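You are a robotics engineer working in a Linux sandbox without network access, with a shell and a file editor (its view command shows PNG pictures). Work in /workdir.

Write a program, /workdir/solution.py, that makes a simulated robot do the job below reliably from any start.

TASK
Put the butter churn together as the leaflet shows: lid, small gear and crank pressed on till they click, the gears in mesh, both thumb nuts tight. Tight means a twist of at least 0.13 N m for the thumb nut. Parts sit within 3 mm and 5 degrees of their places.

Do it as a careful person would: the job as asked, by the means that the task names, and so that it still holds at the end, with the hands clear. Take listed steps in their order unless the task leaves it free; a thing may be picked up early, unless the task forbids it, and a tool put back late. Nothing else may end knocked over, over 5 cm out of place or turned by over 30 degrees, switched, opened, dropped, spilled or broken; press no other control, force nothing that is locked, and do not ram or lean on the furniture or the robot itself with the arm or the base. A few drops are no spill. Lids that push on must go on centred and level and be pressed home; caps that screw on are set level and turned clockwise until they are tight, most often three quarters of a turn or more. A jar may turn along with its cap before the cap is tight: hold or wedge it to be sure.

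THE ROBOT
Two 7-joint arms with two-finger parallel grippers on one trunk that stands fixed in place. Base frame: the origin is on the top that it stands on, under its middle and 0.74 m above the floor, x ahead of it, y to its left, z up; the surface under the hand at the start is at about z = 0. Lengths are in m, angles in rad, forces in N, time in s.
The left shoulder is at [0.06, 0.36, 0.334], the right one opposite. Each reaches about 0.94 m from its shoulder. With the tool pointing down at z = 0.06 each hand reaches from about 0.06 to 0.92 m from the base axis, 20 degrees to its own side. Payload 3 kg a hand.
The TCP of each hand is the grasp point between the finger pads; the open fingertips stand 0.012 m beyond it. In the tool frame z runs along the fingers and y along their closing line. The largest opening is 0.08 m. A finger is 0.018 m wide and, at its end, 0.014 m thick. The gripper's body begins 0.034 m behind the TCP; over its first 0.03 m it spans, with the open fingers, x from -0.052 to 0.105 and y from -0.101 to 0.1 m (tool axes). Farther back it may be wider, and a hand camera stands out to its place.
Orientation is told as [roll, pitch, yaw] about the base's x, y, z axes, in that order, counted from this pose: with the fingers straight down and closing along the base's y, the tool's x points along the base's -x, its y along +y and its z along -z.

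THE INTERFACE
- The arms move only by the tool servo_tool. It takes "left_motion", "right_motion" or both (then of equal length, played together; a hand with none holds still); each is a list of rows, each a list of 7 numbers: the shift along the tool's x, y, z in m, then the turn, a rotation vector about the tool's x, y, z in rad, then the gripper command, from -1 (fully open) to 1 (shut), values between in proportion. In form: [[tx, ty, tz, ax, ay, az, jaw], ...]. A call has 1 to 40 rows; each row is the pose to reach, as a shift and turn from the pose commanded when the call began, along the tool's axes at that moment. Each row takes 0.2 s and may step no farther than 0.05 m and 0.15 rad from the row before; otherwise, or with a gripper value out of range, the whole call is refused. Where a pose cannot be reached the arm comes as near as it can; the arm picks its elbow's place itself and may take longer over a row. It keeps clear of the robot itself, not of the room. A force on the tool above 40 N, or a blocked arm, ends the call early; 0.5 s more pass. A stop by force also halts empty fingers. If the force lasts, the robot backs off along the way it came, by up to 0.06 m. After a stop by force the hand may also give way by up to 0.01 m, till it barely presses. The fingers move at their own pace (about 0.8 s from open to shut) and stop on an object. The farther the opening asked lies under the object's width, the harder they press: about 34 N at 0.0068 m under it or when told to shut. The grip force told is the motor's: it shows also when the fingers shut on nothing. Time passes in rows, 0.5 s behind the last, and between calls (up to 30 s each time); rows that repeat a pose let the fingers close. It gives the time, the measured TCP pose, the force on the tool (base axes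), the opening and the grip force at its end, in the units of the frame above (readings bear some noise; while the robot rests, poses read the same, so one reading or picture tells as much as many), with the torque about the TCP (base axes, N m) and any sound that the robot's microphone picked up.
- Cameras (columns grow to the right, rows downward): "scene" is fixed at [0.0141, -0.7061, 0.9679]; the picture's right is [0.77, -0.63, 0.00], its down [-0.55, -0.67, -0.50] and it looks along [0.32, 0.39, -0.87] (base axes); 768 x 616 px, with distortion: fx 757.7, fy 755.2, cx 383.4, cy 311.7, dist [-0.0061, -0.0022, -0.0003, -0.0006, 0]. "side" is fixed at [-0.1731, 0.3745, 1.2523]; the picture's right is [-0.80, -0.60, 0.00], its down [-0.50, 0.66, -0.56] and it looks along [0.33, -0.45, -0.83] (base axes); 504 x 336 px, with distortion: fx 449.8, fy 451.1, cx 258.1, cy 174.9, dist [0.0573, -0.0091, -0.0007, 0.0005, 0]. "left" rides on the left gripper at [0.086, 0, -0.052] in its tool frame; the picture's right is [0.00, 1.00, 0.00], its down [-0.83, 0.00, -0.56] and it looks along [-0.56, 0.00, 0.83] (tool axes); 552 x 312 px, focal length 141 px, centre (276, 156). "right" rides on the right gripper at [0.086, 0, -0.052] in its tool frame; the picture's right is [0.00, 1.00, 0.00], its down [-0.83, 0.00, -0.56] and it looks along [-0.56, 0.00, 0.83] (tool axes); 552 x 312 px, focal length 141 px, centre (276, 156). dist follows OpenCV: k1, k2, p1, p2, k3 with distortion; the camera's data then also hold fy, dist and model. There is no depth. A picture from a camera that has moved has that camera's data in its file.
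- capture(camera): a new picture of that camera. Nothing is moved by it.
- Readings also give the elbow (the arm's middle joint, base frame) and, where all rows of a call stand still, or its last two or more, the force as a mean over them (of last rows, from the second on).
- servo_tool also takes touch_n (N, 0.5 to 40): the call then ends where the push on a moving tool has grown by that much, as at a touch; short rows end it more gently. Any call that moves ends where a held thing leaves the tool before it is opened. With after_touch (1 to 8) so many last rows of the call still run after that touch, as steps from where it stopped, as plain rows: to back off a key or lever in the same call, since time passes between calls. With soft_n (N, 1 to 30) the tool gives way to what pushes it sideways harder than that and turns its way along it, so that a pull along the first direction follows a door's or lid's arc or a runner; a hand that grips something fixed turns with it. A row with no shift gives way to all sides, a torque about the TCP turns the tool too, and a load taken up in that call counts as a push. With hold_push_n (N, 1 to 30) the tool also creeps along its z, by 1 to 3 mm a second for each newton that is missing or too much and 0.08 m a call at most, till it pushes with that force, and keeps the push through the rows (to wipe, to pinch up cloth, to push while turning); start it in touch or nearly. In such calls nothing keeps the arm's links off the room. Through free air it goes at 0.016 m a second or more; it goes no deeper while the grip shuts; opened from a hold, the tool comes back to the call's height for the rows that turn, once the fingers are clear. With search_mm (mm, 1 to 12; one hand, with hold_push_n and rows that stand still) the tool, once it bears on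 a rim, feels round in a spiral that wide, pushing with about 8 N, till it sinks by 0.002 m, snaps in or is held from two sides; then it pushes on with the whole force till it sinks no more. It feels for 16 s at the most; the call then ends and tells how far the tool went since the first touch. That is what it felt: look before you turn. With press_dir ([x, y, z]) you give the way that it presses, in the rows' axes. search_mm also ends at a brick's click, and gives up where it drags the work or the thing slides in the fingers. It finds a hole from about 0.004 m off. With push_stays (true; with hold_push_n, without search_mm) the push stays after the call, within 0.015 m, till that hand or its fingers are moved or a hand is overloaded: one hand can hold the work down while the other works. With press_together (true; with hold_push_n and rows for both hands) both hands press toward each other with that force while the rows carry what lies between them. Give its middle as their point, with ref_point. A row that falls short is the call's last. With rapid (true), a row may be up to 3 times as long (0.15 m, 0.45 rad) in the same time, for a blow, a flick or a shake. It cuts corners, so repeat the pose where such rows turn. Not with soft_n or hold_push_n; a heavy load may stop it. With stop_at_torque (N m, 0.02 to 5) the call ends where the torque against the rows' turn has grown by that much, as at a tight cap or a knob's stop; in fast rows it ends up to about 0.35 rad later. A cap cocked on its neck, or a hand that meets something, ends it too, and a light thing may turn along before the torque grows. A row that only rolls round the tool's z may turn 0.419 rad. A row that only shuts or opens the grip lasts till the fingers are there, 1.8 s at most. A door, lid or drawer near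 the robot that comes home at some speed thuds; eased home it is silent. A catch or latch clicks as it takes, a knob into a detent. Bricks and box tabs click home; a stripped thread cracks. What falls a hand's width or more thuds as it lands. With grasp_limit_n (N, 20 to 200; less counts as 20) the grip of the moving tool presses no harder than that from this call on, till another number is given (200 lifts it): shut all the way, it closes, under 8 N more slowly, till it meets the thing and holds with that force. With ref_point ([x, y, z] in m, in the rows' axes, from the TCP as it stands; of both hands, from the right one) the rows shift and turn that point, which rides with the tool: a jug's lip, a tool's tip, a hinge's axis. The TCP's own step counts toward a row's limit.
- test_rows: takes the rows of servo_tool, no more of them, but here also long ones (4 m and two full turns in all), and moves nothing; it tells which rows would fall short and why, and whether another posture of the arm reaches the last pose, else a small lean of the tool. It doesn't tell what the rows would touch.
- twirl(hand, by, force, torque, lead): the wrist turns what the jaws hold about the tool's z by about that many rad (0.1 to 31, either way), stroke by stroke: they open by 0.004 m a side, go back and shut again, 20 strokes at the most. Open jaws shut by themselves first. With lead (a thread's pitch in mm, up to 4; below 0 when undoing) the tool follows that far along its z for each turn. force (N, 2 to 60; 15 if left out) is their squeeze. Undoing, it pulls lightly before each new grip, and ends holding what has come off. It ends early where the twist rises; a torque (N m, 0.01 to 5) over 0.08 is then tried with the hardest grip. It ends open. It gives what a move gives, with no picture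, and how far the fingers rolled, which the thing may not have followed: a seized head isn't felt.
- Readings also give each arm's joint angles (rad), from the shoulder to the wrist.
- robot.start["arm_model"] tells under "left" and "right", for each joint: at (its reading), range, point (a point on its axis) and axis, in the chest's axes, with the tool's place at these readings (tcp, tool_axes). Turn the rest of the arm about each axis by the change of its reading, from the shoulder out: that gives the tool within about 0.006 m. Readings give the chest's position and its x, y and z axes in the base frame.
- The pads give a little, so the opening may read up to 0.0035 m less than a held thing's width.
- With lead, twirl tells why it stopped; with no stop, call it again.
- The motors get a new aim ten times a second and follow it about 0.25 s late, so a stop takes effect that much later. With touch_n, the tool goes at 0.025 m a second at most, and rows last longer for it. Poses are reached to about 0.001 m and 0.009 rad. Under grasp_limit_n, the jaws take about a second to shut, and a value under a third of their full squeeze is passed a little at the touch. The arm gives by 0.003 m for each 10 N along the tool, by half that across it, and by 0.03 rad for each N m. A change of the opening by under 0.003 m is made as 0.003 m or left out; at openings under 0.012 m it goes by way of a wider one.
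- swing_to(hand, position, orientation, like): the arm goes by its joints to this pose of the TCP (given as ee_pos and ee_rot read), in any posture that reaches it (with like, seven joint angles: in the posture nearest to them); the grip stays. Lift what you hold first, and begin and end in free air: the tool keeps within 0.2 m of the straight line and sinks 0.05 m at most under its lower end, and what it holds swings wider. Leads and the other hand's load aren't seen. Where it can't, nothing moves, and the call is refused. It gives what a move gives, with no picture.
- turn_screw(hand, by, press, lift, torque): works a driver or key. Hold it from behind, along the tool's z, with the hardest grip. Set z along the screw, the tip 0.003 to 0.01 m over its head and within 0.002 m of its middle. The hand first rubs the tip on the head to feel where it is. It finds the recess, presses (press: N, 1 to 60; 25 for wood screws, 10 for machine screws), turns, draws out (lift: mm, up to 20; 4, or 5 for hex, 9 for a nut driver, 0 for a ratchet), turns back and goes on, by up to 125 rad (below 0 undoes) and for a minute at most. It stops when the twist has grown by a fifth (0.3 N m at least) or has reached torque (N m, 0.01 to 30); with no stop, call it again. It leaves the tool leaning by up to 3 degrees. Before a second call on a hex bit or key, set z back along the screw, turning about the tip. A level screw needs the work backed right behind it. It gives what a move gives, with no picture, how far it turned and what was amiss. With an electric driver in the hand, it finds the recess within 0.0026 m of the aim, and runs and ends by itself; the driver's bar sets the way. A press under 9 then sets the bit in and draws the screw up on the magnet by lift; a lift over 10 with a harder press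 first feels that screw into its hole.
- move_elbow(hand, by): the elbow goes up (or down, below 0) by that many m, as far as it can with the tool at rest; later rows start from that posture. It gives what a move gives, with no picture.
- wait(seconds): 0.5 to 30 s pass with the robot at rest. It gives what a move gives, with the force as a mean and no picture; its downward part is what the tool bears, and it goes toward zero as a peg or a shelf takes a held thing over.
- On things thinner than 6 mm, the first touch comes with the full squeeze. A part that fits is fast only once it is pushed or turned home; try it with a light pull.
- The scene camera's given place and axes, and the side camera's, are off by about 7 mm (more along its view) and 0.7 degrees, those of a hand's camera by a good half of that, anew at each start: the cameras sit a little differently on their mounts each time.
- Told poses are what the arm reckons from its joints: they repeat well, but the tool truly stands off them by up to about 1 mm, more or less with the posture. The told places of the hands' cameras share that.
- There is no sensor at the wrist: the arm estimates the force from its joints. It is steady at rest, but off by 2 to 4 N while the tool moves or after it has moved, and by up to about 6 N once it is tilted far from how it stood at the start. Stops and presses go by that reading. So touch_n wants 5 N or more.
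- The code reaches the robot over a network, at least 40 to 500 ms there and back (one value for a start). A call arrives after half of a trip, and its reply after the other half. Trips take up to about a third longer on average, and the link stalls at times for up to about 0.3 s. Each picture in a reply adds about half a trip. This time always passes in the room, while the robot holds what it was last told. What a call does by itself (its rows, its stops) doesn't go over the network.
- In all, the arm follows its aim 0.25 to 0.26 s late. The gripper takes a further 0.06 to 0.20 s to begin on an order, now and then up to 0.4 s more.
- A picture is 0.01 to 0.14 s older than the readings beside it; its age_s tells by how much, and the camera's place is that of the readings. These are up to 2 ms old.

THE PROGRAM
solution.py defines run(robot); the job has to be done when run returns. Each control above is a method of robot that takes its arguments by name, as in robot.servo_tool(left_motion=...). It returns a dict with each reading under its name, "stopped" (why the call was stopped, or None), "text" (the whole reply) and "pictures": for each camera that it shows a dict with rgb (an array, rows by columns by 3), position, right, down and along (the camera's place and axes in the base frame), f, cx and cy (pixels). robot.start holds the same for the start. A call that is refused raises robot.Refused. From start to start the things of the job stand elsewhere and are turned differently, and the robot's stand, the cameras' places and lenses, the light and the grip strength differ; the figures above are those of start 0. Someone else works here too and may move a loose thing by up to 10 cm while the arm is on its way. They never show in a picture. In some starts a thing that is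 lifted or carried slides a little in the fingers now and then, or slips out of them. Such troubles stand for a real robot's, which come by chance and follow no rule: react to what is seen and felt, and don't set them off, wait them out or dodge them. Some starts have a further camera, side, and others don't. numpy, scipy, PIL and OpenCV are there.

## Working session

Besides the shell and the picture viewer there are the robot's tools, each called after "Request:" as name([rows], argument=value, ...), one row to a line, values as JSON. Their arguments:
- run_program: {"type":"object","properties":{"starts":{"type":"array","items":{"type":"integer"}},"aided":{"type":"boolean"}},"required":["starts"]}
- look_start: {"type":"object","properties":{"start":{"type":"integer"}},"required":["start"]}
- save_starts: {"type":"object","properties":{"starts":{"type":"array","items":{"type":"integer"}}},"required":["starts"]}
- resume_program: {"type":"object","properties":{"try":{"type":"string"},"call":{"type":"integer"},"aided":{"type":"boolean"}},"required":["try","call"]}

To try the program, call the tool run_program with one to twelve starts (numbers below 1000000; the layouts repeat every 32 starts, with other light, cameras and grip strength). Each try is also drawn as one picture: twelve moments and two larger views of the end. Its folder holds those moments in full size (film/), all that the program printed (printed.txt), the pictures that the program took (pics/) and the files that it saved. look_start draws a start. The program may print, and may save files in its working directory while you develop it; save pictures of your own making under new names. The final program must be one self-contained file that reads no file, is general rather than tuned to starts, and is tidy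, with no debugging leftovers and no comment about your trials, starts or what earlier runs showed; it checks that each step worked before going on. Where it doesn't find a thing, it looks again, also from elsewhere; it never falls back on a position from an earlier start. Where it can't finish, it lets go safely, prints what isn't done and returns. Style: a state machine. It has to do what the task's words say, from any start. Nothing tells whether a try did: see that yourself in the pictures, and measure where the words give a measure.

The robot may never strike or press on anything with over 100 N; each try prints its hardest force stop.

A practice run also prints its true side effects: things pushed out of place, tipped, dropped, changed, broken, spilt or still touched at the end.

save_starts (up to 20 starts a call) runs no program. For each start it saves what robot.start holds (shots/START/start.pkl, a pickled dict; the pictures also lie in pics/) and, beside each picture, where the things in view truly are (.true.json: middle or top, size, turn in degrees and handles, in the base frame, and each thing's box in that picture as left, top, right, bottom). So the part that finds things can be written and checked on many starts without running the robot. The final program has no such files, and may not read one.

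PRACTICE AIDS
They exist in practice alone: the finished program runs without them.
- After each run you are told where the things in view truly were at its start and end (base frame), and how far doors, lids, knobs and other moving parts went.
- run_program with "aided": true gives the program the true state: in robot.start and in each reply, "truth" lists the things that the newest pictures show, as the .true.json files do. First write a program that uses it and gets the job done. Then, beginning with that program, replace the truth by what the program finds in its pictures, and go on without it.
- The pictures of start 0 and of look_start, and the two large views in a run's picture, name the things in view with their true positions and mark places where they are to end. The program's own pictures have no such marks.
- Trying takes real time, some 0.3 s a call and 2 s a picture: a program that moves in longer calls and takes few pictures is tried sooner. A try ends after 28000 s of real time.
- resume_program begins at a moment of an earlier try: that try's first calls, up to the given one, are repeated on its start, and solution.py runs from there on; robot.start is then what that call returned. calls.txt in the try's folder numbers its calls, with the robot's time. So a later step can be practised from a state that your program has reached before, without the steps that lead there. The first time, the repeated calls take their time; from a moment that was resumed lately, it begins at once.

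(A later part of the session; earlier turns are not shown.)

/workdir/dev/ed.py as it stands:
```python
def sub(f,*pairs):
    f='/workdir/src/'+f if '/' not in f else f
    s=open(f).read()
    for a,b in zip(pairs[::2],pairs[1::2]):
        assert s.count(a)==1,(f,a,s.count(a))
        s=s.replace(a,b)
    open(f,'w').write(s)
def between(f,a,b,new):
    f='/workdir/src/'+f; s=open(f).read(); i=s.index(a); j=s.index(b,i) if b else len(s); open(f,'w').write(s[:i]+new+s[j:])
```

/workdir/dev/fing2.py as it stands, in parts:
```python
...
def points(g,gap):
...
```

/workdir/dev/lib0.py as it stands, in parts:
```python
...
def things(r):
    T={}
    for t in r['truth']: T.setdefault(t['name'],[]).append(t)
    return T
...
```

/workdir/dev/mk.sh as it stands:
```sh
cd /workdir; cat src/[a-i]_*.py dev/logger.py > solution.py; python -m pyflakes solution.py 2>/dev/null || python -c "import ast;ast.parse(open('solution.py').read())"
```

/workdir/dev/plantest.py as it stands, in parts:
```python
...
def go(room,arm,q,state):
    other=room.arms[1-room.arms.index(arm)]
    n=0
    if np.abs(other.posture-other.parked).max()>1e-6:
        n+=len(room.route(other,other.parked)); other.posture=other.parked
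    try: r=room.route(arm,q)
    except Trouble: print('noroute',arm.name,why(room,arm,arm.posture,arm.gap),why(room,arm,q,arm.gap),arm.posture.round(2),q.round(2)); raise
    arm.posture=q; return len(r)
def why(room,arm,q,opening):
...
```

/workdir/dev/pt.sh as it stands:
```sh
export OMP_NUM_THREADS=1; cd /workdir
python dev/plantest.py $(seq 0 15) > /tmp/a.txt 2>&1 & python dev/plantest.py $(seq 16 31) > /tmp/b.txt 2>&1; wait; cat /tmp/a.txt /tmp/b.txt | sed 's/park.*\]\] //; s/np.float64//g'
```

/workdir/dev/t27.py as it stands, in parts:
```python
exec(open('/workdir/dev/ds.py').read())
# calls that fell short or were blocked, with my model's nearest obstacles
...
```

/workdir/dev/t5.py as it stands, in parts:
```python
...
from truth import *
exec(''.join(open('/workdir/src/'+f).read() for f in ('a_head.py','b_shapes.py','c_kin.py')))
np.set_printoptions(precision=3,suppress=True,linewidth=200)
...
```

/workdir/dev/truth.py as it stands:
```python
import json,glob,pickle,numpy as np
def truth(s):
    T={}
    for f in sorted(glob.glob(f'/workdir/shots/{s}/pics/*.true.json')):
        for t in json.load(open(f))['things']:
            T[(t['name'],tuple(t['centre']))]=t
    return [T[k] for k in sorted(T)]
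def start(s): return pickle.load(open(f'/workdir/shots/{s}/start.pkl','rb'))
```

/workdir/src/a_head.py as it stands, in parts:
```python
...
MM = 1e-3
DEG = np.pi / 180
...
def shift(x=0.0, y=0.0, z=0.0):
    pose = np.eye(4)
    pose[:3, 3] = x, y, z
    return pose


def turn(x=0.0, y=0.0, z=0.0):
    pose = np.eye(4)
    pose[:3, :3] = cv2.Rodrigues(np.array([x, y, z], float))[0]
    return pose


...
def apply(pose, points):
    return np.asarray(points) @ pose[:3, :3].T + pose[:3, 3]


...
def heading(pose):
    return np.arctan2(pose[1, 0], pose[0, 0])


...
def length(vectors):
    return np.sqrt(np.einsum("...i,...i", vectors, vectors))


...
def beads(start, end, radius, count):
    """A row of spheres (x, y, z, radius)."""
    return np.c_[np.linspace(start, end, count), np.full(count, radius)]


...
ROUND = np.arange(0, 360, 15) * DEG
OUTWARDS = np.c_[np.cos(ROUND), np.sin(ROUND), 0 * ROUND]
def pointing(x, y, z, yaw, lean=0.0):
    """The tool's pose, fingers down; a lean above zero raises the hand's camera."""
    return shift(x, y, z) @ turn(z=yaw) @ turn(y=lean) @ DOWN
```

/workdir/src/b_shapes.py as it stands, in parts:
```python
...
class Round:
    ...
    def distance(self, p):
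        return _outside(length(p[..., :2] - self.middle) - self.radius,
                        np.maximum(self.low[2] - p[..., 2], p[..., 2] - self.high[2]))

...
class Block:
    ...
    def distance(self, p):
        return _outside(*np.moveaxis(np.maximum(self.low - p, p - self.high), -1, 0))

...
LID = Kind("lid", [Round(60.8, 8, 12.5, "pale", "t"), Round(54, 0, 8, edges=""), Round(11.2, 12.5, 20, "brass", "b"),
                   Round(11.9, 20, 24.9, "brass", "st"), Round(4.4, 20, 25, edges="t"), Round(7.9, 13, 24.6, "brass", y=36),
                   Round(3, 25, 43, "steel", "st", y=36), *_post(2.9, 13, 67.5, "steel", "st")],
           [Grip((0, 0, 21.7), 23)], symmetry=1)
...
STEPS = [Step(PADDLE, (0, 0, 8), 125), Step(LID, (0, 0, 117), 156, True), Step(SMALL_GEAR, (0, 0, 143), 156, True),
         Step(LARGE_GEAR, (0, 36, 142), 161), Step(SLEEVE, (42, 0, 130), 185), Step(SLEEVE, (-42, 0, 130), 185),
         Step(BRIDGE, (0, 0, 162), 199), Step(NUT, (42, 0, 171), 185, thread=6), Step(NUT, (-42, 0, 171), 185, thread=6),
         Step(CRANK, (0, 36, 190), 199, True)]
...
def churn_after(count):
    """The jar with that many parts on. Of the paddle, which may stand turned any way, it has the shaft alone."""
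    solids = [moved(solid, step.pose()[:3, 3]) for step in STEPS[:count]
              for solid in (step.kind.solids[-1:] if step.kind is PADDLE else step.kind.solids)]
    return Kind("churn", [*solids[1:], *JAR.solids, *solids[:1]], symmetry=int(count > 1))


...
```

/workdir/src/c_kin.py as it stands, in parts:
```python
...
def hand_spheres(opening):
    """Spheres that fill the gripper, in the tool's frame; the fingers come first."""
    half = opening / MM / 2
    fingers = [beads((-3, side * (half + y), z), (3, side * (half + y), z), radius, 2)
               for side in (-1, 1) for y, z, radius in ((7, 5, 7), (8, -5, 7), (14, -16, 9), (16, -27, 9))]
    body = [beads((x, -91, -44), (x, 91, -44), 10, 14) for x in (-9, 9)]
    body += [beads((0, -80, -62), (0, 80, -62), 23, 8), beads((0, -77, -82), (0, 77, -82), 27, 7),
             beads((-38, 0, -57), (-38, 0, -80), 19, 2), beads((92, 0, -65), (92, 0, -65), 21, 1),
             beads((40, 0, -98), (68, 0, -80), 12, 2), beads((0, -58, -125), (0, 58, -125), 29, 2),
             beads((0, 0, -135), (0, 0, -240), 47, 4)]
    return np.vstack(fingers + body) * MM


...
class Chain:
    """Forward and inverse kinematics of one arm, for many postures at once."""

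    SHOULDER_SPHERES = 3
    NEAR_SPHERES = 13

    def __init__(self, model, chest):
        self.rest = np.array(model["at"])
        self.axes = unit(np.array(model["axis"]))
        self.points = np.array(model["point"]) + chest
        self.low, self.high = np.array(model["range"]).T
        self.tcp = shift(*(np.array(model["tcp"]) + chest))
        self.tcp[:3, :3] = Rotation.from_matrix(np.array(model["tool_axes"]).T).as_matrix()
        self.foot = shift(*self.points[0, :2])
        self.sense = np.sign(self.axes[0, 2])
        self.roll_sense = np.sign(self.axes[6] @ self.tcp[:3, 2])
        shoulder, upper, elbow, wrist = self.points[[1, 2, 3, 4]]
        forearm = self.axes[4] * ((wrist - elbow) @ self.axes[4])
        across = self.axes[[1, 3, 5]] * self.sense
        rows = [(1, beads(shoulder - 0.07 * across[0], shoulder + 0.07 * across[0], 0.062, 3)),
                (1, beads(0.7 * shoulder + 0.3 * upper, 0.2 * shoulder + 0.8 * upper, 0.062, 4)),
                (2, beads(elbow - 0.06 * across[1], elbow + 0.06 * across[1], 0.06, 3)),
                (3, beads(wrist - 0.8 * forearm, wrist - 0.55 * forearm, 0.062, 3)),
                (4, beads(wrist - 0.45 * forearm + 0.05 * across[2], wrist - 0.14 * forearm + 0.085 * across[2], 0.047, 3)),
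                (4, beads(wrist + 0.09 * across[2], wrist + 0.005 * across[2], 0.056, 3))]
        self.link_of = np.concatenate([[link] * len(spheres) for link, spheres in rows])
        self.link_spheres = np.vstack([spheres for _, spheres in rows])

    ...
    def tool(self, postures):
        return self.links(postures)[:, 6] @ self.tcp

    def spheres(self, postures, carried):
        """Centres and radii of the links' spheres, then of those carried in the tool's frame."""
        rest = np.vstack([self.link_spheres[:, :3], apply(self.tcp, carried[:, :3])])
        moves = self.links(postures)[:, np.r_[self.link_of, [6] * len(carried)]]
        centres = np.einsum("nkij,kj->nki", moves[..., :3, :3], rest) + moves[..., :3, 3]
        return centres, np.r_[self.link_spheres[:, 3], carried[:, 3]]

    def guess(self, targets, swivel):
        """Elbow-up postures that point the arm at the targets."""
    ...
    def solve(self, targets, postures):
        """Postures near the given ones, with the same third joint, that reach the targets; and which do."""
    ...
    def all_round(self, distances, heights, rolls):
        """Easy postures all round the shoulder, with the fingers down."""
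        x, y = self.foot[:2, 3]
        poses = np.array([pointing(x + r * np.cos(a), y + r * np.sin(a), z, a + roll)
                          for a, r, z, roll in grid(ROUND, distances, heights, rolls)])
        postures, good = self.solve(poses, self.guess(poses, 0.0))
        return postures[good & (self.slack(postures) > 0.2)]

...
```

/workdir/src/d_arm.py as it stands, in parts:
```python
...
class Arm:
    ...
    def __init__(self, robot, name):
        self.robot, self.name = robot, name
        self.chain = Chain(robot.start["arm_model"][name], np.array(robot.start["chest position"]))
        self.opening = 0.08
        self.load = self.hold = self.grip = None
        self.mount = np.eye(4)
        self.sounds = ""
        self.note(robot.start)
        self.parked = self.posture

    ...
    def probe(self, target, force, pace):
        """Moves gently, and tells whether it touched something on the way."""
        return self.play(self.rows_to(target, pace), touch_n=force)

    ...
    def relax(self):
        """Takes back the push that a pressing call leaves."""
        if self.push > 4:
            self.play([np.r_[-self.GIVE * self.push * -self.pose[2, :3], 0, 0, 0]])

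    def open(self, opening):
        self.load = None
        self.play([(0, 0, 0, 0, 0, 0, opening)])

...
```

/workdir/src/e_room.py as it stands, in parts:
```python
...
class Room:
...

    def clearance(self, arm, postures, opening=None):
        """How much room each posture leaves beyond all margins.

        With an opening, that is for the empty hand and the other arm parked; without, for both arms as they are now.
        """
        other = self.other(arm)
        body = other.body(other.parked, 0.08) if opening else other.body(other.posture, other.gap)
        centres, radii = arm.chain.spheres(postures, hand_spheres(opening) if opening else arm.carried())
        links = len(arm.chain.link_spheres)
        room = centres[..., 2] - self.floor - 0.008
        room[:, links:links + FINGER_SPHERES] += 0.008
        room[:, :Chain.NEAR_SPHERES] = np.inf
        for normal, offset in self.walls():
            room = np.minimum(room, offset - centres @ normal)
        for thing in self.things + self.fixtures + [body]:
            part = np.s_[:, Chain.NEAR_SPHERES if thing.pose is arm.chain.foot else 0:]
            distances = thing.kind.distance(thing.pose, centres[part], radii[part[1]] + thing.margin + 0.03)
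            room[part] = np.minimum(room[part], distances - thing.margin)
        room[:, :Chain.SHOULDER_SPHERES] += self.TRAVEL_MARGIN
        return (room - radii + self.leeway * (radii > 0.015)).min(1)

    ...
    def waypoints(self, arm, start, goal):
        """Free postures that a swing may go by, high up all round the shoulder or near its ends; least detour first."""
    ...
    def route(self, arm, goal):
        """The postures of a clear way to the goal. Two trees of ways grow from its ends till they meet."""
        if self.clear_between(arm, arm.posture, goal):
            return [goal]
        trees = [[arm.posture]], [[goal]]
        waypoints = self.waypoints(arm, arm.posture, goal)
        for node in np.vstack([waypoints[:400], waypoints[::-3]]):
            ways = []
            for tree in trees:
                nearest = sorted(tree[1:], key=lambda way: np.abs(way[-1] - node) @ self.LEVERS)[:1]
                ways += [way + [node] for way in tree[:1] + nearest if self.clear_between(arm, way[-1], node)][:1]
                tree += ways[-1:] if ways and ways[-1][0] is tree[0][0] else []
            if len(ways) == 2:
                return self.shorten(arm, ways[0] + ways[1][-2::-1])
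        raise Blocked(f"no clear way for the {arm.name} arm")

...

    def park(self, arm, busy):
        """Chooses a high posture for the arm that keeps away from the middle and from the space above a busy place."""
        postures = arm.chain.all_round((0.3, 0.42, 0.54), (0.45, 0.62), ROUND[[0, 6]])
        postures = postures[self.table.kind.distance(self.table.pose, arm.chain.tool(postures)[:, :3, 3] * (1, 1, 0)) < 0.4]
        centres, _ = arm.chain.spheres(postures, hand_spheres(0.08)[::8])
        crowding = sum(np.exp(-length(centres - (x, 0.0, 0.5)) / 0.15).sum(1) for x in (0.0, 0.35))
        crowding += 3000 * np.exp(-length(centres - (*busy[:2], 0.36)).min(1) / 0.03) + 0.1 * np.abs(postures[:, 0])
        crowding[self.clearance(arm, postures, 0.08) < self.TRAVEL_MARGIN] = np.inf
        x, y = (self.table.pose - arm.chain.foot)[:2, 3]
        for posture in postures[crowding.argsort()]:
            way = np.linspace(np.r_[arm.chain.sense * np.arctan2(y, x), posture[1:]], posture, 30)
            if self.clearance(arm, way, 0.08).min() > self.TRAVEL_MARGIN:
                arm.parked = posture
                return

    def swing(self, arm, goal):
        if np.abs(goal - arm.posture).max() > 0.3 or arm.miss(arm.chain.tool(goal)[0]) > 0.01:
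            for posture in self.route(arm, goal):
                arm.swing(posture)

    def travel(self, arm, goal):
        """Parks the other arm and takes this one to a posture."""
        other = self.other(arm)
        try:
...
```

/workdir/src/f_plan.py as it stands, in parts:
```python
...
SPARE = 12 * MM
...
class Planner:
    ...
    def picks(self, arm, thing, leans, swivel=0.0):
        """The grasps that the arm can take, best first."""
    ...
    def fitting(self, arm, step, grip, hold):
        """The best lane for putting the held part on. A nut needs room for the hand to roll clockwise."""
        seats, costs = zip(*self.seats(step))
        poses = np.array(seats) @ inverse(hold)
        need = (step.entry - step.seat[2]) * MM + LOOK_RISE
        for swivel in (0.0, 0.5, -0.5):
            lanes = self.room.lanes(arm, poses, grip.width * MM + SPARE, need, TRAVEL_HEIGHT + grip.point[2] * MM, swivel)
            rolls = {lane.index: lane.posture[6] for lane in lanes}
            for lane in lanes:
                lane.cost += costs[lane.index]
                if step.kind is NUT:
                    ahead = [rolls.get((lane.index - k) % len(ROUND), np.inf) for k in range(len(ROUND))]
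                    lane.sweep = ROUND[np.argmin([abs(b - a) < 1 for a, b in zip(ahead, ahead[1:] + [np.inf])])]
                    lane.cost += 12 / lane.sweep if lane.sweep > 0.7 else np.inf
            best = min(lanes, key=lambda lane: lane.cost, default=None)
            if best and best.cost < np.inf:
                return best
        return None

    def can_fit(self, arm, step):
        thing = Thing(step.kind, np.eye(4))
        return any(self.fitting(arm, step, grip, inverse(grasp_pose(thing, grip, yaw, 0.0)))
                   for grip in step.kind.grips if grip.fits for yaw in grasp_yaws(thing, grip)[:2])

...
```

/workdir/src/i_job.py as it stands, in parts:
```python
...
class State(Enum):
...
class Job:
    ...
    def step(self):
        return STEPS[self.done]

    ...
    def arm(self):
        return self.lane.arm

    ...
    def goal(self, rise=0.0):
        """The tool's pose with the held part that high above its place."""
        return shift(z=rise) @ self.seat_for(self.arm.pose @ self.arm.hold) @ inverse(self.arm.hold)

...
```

View /workdir/dev/m.png

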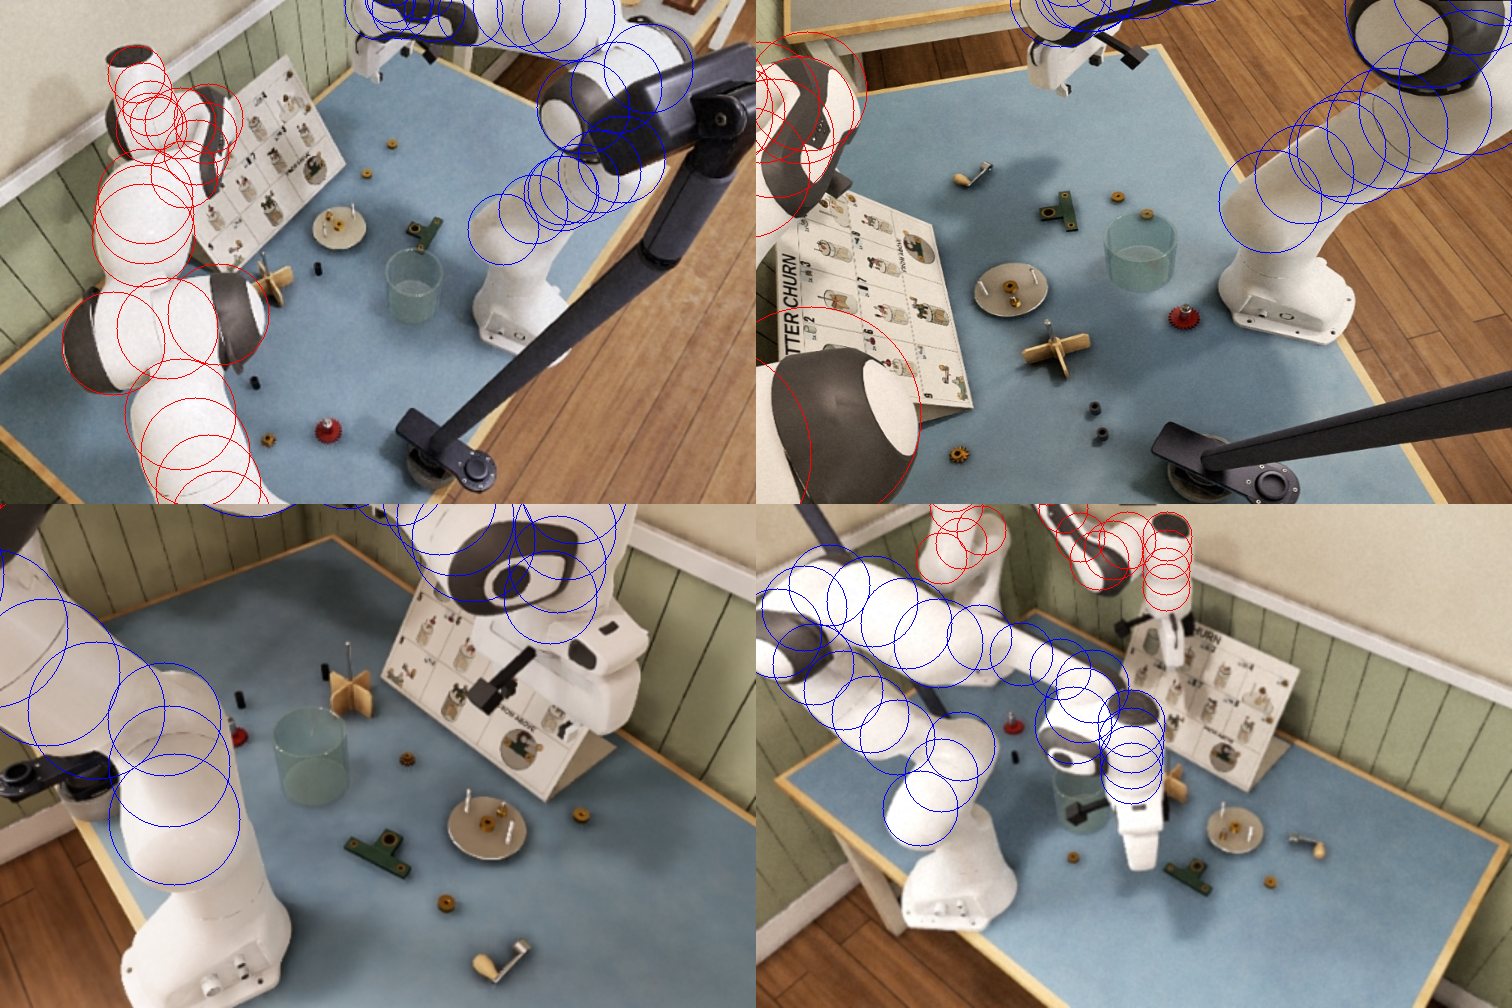

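```bash
cd /workdir && cat > /tmp/e8.py <<'EOF'
exec(open('/workdir/dev/ed.py').read())
between('c_kin.py',"        shoulder, upper, elbow, wrist =","        self.link_of =",
'''        shoulder, upper, elbow, wrist, flange = self.points[[1, 2, 3, 4, 6]]
        forearm = self.axes[4] * ((wrist - elbow) @ self.axes[4])
        knuckle = (flange + wrist - self.axes[6] * ((flange - wrist) @ self.axes[6])) / 2
        inwards = self.axes[[1, 3, 5]] * self.sense
        hip = shoulder - 0.035 * inwards[0] - (0, 0, 0.08)
        bulge = 0.75 * shoulder + 0.25 * upper + 0.035 * inwards[0]
        rows = [(0, beads(hip, hip, 0.06, 1)), (1, beads(bulge, bulge, 0.06, 1)),
                (1, beads(shoulder - 0.07 * inwards[0], shoulder + 0.07 * inwards[0], 0.062, 3)),
                (1, beads(0.7 * shoulder + 0.3 * upper, 0.2 * shoulder + 0.8 * upper, 0.062, 4)),
                (2, beads(elbow - 0.06 * inwards[1], elbow + 0.06 * inwards[1], 0.06, 3)),
                (3, beads(wrist - 0.8 * forearm, wrist - 0.55 * forearm, 0.062, 3)),
                (4, beads(wrist - 0.45 * forearm + 0.05 * inwards[2], wrist - 0.14 * forearm + 0.085 * inwards[2], 0.047, 3)),
                (4, beads(wrist + 0.09 * inwards[2], wrist + 0.005 * inwards[2], 0.056, 3)),
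                (5, beads(knuckle, knuckle, 0.05, 1))]
''')
sub('c_kin.py',"SHOULDER_SPHERES = 3\n    NEAR_SPHERES = 13","SHOULDER_SPHERES = 5\n    NEAR_SPHERES = 15","(0, 0, -240), 47, 4)","(0, 0, -250), 47, 4)",
'''"""Forward and inverse kinematics of one arm, for many postures at once."""''','''"""Forward and inverse kinematics of one arm, for many postures at once. The two arms are mirror images."""''')
between('e_room.py',"    def park(self, arm, busy):","    def swing(self",
'''    def park(self, arm, busy):
        """Chooses a high posture for the arm that keeps away from the middle, and from the other arm at a busy place."""
        column = np.vstack([beads((0, 0, -0.07), (0, 0, -0.07), 0.1, 1), hand_spheres(0.08)[-4:]])
        other = self.other(arm).chain
        poses = np.array([pointing(*busy[:2], z, 0.0) for z in (0.1, 0.2, 0.3)])
        working, good = other.solve(poses, other.guess(poses, 0.0))
        postures = arm.chain.all_round((0.3, 0.42, 0.54), (0.45, 0.62), ROUND[[0, 6]])
        postures = postures[self.table.kind.distance(self.table.pose, arm.chain.tool(postures)[:, :3, 3] * (1, 1, 0)) < 0.4]
        centres, radii = arm.chain.spheres(postures, column)
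        crowding = sum(np.exp(-length(centres - (x, 0.0, 0.5)) / 0.15).sum(1) for x in (0.0, 0.35)) + 0.1 * np.abs(postures[:, 0])
        for posture in working[good]:
            others, sizes = other.spheres(posture, column)
            gaps = length(centres[:, :, None] - others) - radii[:, None] - sizes
            crowding += np.exp(-gaps / 0.03).sum((1, 2))
        x, y = (self.table.pose - arm.chain.foot)[:2, 3]
        for posture in postures[crowding.argsort()]:
            way = np.linspace(np.r_[arm.chain.sense * np.arctan2(y, x), posture[1:]], posture, 30)
            if (self.clearance(arm, posture, 0.08)[0] > self.TRAVEL_MARGIN
                    and self.clearance(arm, way, 0.08, alone=True).min() > self.TRAVEL_MARGIN):
                arm.parked = posture
                return

''')
sub('e_room.py',"def clearance(self, arm, postures, opening=None):","def clearance(self, arm, postures, opening=None, alone=False):",
"self.fixtures + [body]:","self.fixtures + [body] * (not alone):",
"""        With an opening, that is for the empty hand and the other arm parked; without, for both arms as they are now.
""","""        With an opening, that is for the empty hand and the other arm parked; without, for both arms as they are now.
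        An arm that is alone need not mind the other.
""")
sub('f_plan.py',"for swivel in (0.0, 0.5, -0.5):","for swivel in (0.0, 0.5, -0.5, 1.0, -1.0):")
for f in ('/workdir/dev/plantest.py','/workdir/dev/ds.py'):
    s=open(f).read().replace("[:13]","[:15]"); open(f,'w').write(s)
EOF
python /tmp/e8.py; bash dev/mk.sh; time timeout 570 bash dev/pt.sh | sed 's/(-0,-0)//g'
```

```text
0: padL lidL smaR~ smaL larR~ larL sleL sleL briR~(15,15) briL thuR~ thuL[3.9] thuR~ thuL[4.7] craR~(-30,51) craL  13s
noroute left [((10.7), 'mast', 65), ((70.5), 'pedL', 16), ((79.9), 'wall0', 8)] [((41.8), 'other', 16), ((128.2), 'churn', 23), ((128.9), 'wall0', 2)] [ 2.39 -0.49  0.    2.78 -0.66  1.38 -0.7 ] [0.91 0.68 0.   1.3  0.45 1.81 0.59]
1: padR~ padL lidL smaL larL sleR~(15,15)<2,2> sleL FAIL no clear way for the left arm 16s
2: padL lidL smaL larL sleL sleL briL~(-15,-15) briL thuR[5.2] thuR[5.2] craR~(-0,60) craR  4s
3: padL lidL smaR larL sleL sleR~(-15,-15) sleR briL thuL[5.0] thuL~(30,30) thuL[5.2] craR~(-0,60) craR  7s
4: padL lidR smaR larL sleL sleL briR thuR[5.2] thuR~(-15,-15) thuR[5.0] craR~(-30,51) craR  4s
5: padL lidL smaR larR sleR sleL~(15,15) sleL briL~(15,15) briL thuL[5.0] thuL~(30,30) thuL[5.0]<3,2> craL~(-30,51) craL  7s
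6: padL lidL smaL larL sleL sleR~(-15,-15) sleR briL<2,2>!6 thuR~(30,30) thuL[5.0] thuL~(45,45) thuL[5.0] craR~(45,-36) craR  12s
7: padL<2,2> lidL smaL<3,3> larL~(-15,-15) larL sleL sleL briR~ briL thuR~(15,15) thuL[5.0] thuR~(30,30) thuL[5.0] craR~(-30,51) craL  13s
8: padL lidL smaR larL sleL sleL briL~(30,30) briL thuR[5.0] thuR~(-15,-15) thuR[5.2] craR~(-30,51) craR  7s
9: padL lidR smaL larL sleL sleL briR~(-15,-15) briR thuR[5.2] thuR~(52,52)!6 thuR[5.2] craR~(-0,60) craR  10s
10: padL lidR~ lidL smaL larL sleL sleL briR~(-15,-15) briL thuR~ thuL[3.9] thuR~(-15,-15) thuL[5.0] craR~(-30,51) craL  11s
11: padL lidR~ lidL smaL~(15,15) smaL larL sleL sleL briL~(15,15) briL thuR~ thuL[3.9] thuR~(-15,-15) thuL[3.9] craR~(-0,60) craR  9s
12: padL lidL smaL larL sleR FAIL no arm can take the sleeve 6s
13: padL lidR~ lidL smaL larR~(15,15) larR sleL sleL~(-15,-15) sleL briR thuR~ thuL[5.0] thuR~(45,45) thuL[3.9] craR~(-30,51) craR  10s
14: padL lidR smaR~(45,45) smaR larR sleL sleL briL~(45,45) briL thuR[3.9] thuR~(-15,-15) thuR[5.2] craR~(-30,51) craR  5s
15: padR lidR smaR larR sleL sleR briL<2,2> thuR[5.2] thuL~(45,45)<2,3> thuL[5.2] craR~(30,52) craR  8s
16: padL lidR smaL larL sleL sleL briL thuR[5.2] thuR~(30,30) thuR[5.2] craR~(-15,58) craR  6s
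17: padL lidR smaL larL sleL sleL briR~(45,45) briR thuR~(30,30) thuR[5.5] thuR~(30,30) thuR[5.5] craR~(45,-36) craR  6s
18: padL lidR~ lidL smaL~(15,15) smaL larL sleL sleR~(30,30) sleL briL~(-15,-15) briL thuR~ thuL[4.2] thuR~(15,15) thuL[4.2] craR~(45,-36) craL  13s
19: padR lidL smaR larR~(-15,-15) larR sleL sleR~(-15,-15)<3,1> sleR briL thuL~(15,15)<1,3> thuL[5.0] thuL~(-15,-15) thuL[5.0] craR~(-30,51) craR  8s
20: padR lidR smaL~(15,15) smaL<3,1> larL sleL sleR briL thuL[5.0] thuR[5.0] craR~(-30,51) craR  10s
21: padR~ padL lidL smaL larR~ larL sleL<2,2> sleL~(30,30) sleL briL~(15,15) briL thuR~ thuL[4.2] thuL~(30,30) thuL[4.2] craR~(-0,60) craL  10s
22: padL~(45,45) padL lidR smaR larL sleL sleR~(-15,-15) sleR briR thuR[5.2] thuR[5.0] craR~(-30,51) craR  7s
23: padL lidR smaR larR sleL sleR briL thuL~(15,15) thuL[5.0]<2,2> thuL~(-15,-15)<2,2> thuL[5.2] craR~(-30,51) craR  6s
24: padL lidR smaR~(-15,-15) smaR larR sleL sleL briL~(-15,-15) briL thuL[3.9] thuR[5.5] craR~(-15,58) craR  6s
25: padL lidR~ lidL smaL larL sleL sleL briL<2,2> thuR~(30,30) thuL[4.5] thuR~(45,45) thuL[4.5] craR~(-30,51) craL  9s
26: padL<2,2> lidR~ lidL smaL larL sleR~ sleL sleL~(15,15)<2,2> sleL briL thuR~ thuL[2.1] thuL~(15,15) thuL[1.6] craR~(-15,58) craL  21s
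27: padL lidR~ lidL smaL larL sleL sleL briR~(30,30) briL thuR~(-15,-15) thuL[5.0] thuR~(30,30) thuL[5.0] craR~(-30,51) craR  9s
28: padL~(15,15) padL lidL smaR larR sleL sleL briL thuL~(30,30)<1,3> thuL[5.0] thuL~(45,45) thuL[5.2] craR~(-30,21) craR<2,2>  8s
29: padL<2,2> lidL smaL larL sleL~(15,15) sleL sleR~(30,30) sleL briL~(-15,-15) briL thuR~ thuL[2.4] thuL~(-15,-15) thuL[4.7] craR~(-30,51) craL  16s
30: padL lidL smaL larL sleL sleL briR~ briL thuR~ thuL[3.9] thuR~ thuL[5.0] craR~(-0,60) craL  11s
31: padL lidL smaL larL sleL sleL~(-15,-15) sleL briL~(30,30) briL thuR~ thuL[4.2] thuR~ thuL[4.2] craR~(45,-36) craR  9s
real	2m35.022s
user	4m54.875s
sys	0m0.630s
```

```bash
cd /workdir && cat > /tmp/e9.py <<'EOF'
exec(open('/workdir/dev/ed.py').read())
sub('e_room.py',"        for node in np.vstack([waypoints[:400], waypoints[::-3]]):","        for node in [*arm.trail[:-9:-1], *waypoints[:400], *waypoints[::-3]]:",
'''"""The postures of a clear way to the goal. Two trees of ways grow from its ends till they meet."""''',
'''"""The postures of a clear way to the goal. Trees of ways grow from both ends, first along the way the arm came."""''',
"""                arm.swing(posture)
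""","""                arm.trail.append(arm.posture)
                arm.swing(posture)
""")
sub('d_arm.py','''        self.sounds = ""
''','''        self.sounds, self.trail = "", []
''')
sub('f_plan.py','''    def can_fit(self''','''    def hemmed_in(self):
        """The parts beside the churn that no hand can get at."""
        room, leans = self.room, np.arange(-45, 61, 15) * DEG
        near = [thing for thing in room.things if thing.kind.grips and length((thing.centre - room.churn.centre)[:2]) < 0.16]
        return [thing for thing in near if not any(self.picks(arm, thing, leans) for arm in room.arms)]

    def way_out(self, arm):
        """The least slide of the lidded churn, which the arm holds, that frees all parts beside it; None if none is needed."""
        room, churn = self.room, self.room.churn
        kind, pose, found = churn.kind, churn.pose, None
        churn.kind, room.leeway = churn_after(len(STEPS) - 1), 0.0
        for thing in self.hemmed_in()[:1]:
            ways = sorted(OUTWARDS, key=lambda way: way @ (thing.centre - churn.centre))[:9]
            for far, way in product((0.015, 0.025, 0.035), ways):
                churn.pose = shift(*far * way) @ pose
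                wall = apply(churn.pose, np.vstack([0.064 * OUTWARDS + (0, 0, z) for z in (0.005, 0.03, 0.06, 0.13)]))
                if (all(other.kind.distance(other.pose, wall).min() > 0 for other in room.things + room.fixtures if other is not churn)
                        and self.fitting(arm, STEPS[1], arm.grip, arm.hold, 1) and not self.hemmed_in()):
                    found = far * way
                    break
        churn.kind, churn.pose = kind, pose
        return found

    def can_fit(self''')
sub('/workdir/dev/plantest.py',"    arm.posture=q; return len(r)","    arm.trail+=[arm.posture]+r[:-1]; arm.posture=q; return len(r)")
EOF
echo
```

```text
(no output)
```

```bash
cd /workdir && python - <<'EOF'
s=open('/tmp/e9.py').read()
i=s.index("    def way_out(self, arm):"); j=s.index("    def can_fit(self''')")
s=s[:i]+'''    def slides(self, arm, thing):
        """Small shifts of the churn, which the arm holds by its lid, away from a thing; those for which there is room."""
        room, churn = self.room, self.room.churn
        ways = sorted(OUTWARDS, key=lambda way: way @ (thing.centre - churn.centre))[:9]
        slides = np.array([shift(*far * way) for far, way in product((0.018, 0.026, 0.034), ways)])
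        wall = apply(churn.pose, np.vstack([0.064 * OUTWARDS + (0, 0, z) for z in (0.005, 0.03, 0.06, 0.13)]))
        postures, good = arm.chain.solve(slides @ arm.pose, arm.posture)
        room.things.remove(churn)
        good &= room.clearance(arm, postures, arm.grip.width * MM + SPARE) > 0
        for other in room.things + room.fixtures:
            good &= [other.kind.distance(other.pose, apply(slide, wall)).min() > 0 for slide in slides]
        room.things.append(churn)
        return slides[good]

    def way_out(self, arm):
        """The least slide of the churn that frees the parts beside it; None if none is needed or none will do."""
        churn, found = self.room.churn, None
        kind, pose = churn.kind, churn.pose
        churn.kind, self.room.leeway = churn_after(len(STEPS) - 1), 0.0
        for thing in self.hemmed_in()[:1]:
            for slide in self.slides(arm, thing):
                churn.pose = slide @ pose
                if not self.hemmed_in():
                    found = slide
                    break
        churn.kind, churn.pose = kind, pose
        return found

'''+s[j:]
s+='''
sub('i_job.py',"    TIGHTEN = auto()\\n","    MAKE_ROOM = auto()\\n    TIGHTEN = auto()\\n",
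"""did not click")
        return State.CHECK
""","""did not click")
        return State.MAKE_ROOM if self.step.kind is LID else State.CHECK

    def make_room(self):
        \\"\\"\\"Slides the churn a little by its lid, if a part stands too close beside it to be taken.\\"\\"\\"
        arm, churn = self.arm, self.room.churn
        arm.relax()
        churn.pose = shift(*churn.pose[:3, 3]) @ turn(z=heading(arm.pose @ arm.hold))
        slide, before = self.planner.way_out(arm), arm.pose
        if slide is not None:
            arm.probe(slide @ before, 15, 4 * MM)
            churn.pose = shift(*(arm.pose - before)[:2, 3]) @ churn.pose
        return State.CHECK
""")
sub('/workdir/dev/plantest.py',"jar.pose=shift(*jar.pose[:3,3])@turn(z=heading(th.pose))\\n","""
                        jar.pose=shift(*jar.pose[:3,3])@turn(z=heading(th.pose)); arm.pose=lane.pose; q=arm.posture; arm.posture=arm.chain.solve(lane.pose[None],q)[0][0]; lw=room.leeway; sl=P.way_out(arm); arm.posture=q; room.leeway=lw
                        if sl is not None: jar.pose=sl@jar.pose; out+=f'SLIDE{(sl[:2,3]*1e3).round()} '
""")
'''
open('/tmp/e9.py','w').write(s)
EOF
python /tmp/e9.py; bash dev/mk.sh; time timeout 570 bash dev/pt.sh | sed 's/(-0,-0)//g' | grep "SLIDE\|FAIL\|!\|X\|^1:\|Err\|LOOP"
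```

```text
1: padR~ padL lidL<3,1> smaL larL sleR~(15,15)<2,2> sleL sleL~(45,45)<3,4> sleL briL thuR~ thuL[1.6] thuL~(45,45) thuL[1.8] craL~(-30,51) craL  17s
6: padL lidL smaL larL sleL sleR~(-15,-15) sleR briL<2,2>!6 thuR~(30,30) thuL[5.0] thuL~(45,45) thuL[5.0] craR~(45,-36) craR  10s
9: padL lidR smaL larL sleL sleL briR~(-15,-15) briR thuR[5.2] thuR~(52,52)!6 thuR[5.2] craR~(-0,60) craR  7s
12: padL SLIDE[-25.   7.] lidL smaL~(45,45) smaL larR sleR sleR~(15,15) sleR briL thuL[5.0] thuL~(30,30) thuL[5.0] craR~(-30,51) craR  11s
real	2m36.468s
user	4m57.341s
sys	0m0.597s
```

```bash
cd /workdir; ls; wc -l src/*.py solution.py; cat dev/mk.sh; ls runs | tail -20
```

```text
dev
pics
runs
shots
solution.py
src
start0
    91 src/a_head.py
   285 src/b_shapes.py
   121 src/c_kin.py
   124 src/d_arm.py
   169 src/e_room.py
   219 src/f_plan.py
   175 src/g_see.py
   312 src/h_find.py
   389 src/i_job.py
  1913 solution.py
  3798 total
cd /workdir; cat src/[a-i]_*.py dev/logger.py > solution.py; python -m pyflakes solution.py 2>/dev/null || python -c "import ast;ast.parse(open('solution.py').read())"
021_start51
021_start60
022_start32
022_start35
022_start37
022_start40
022_start51
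022_start60
023_start64
023_start66
023_start67
023_start68
023_start69
023_start70
023_start71
023_start73
023_start74
023_start75
023_start77
023_start78
```

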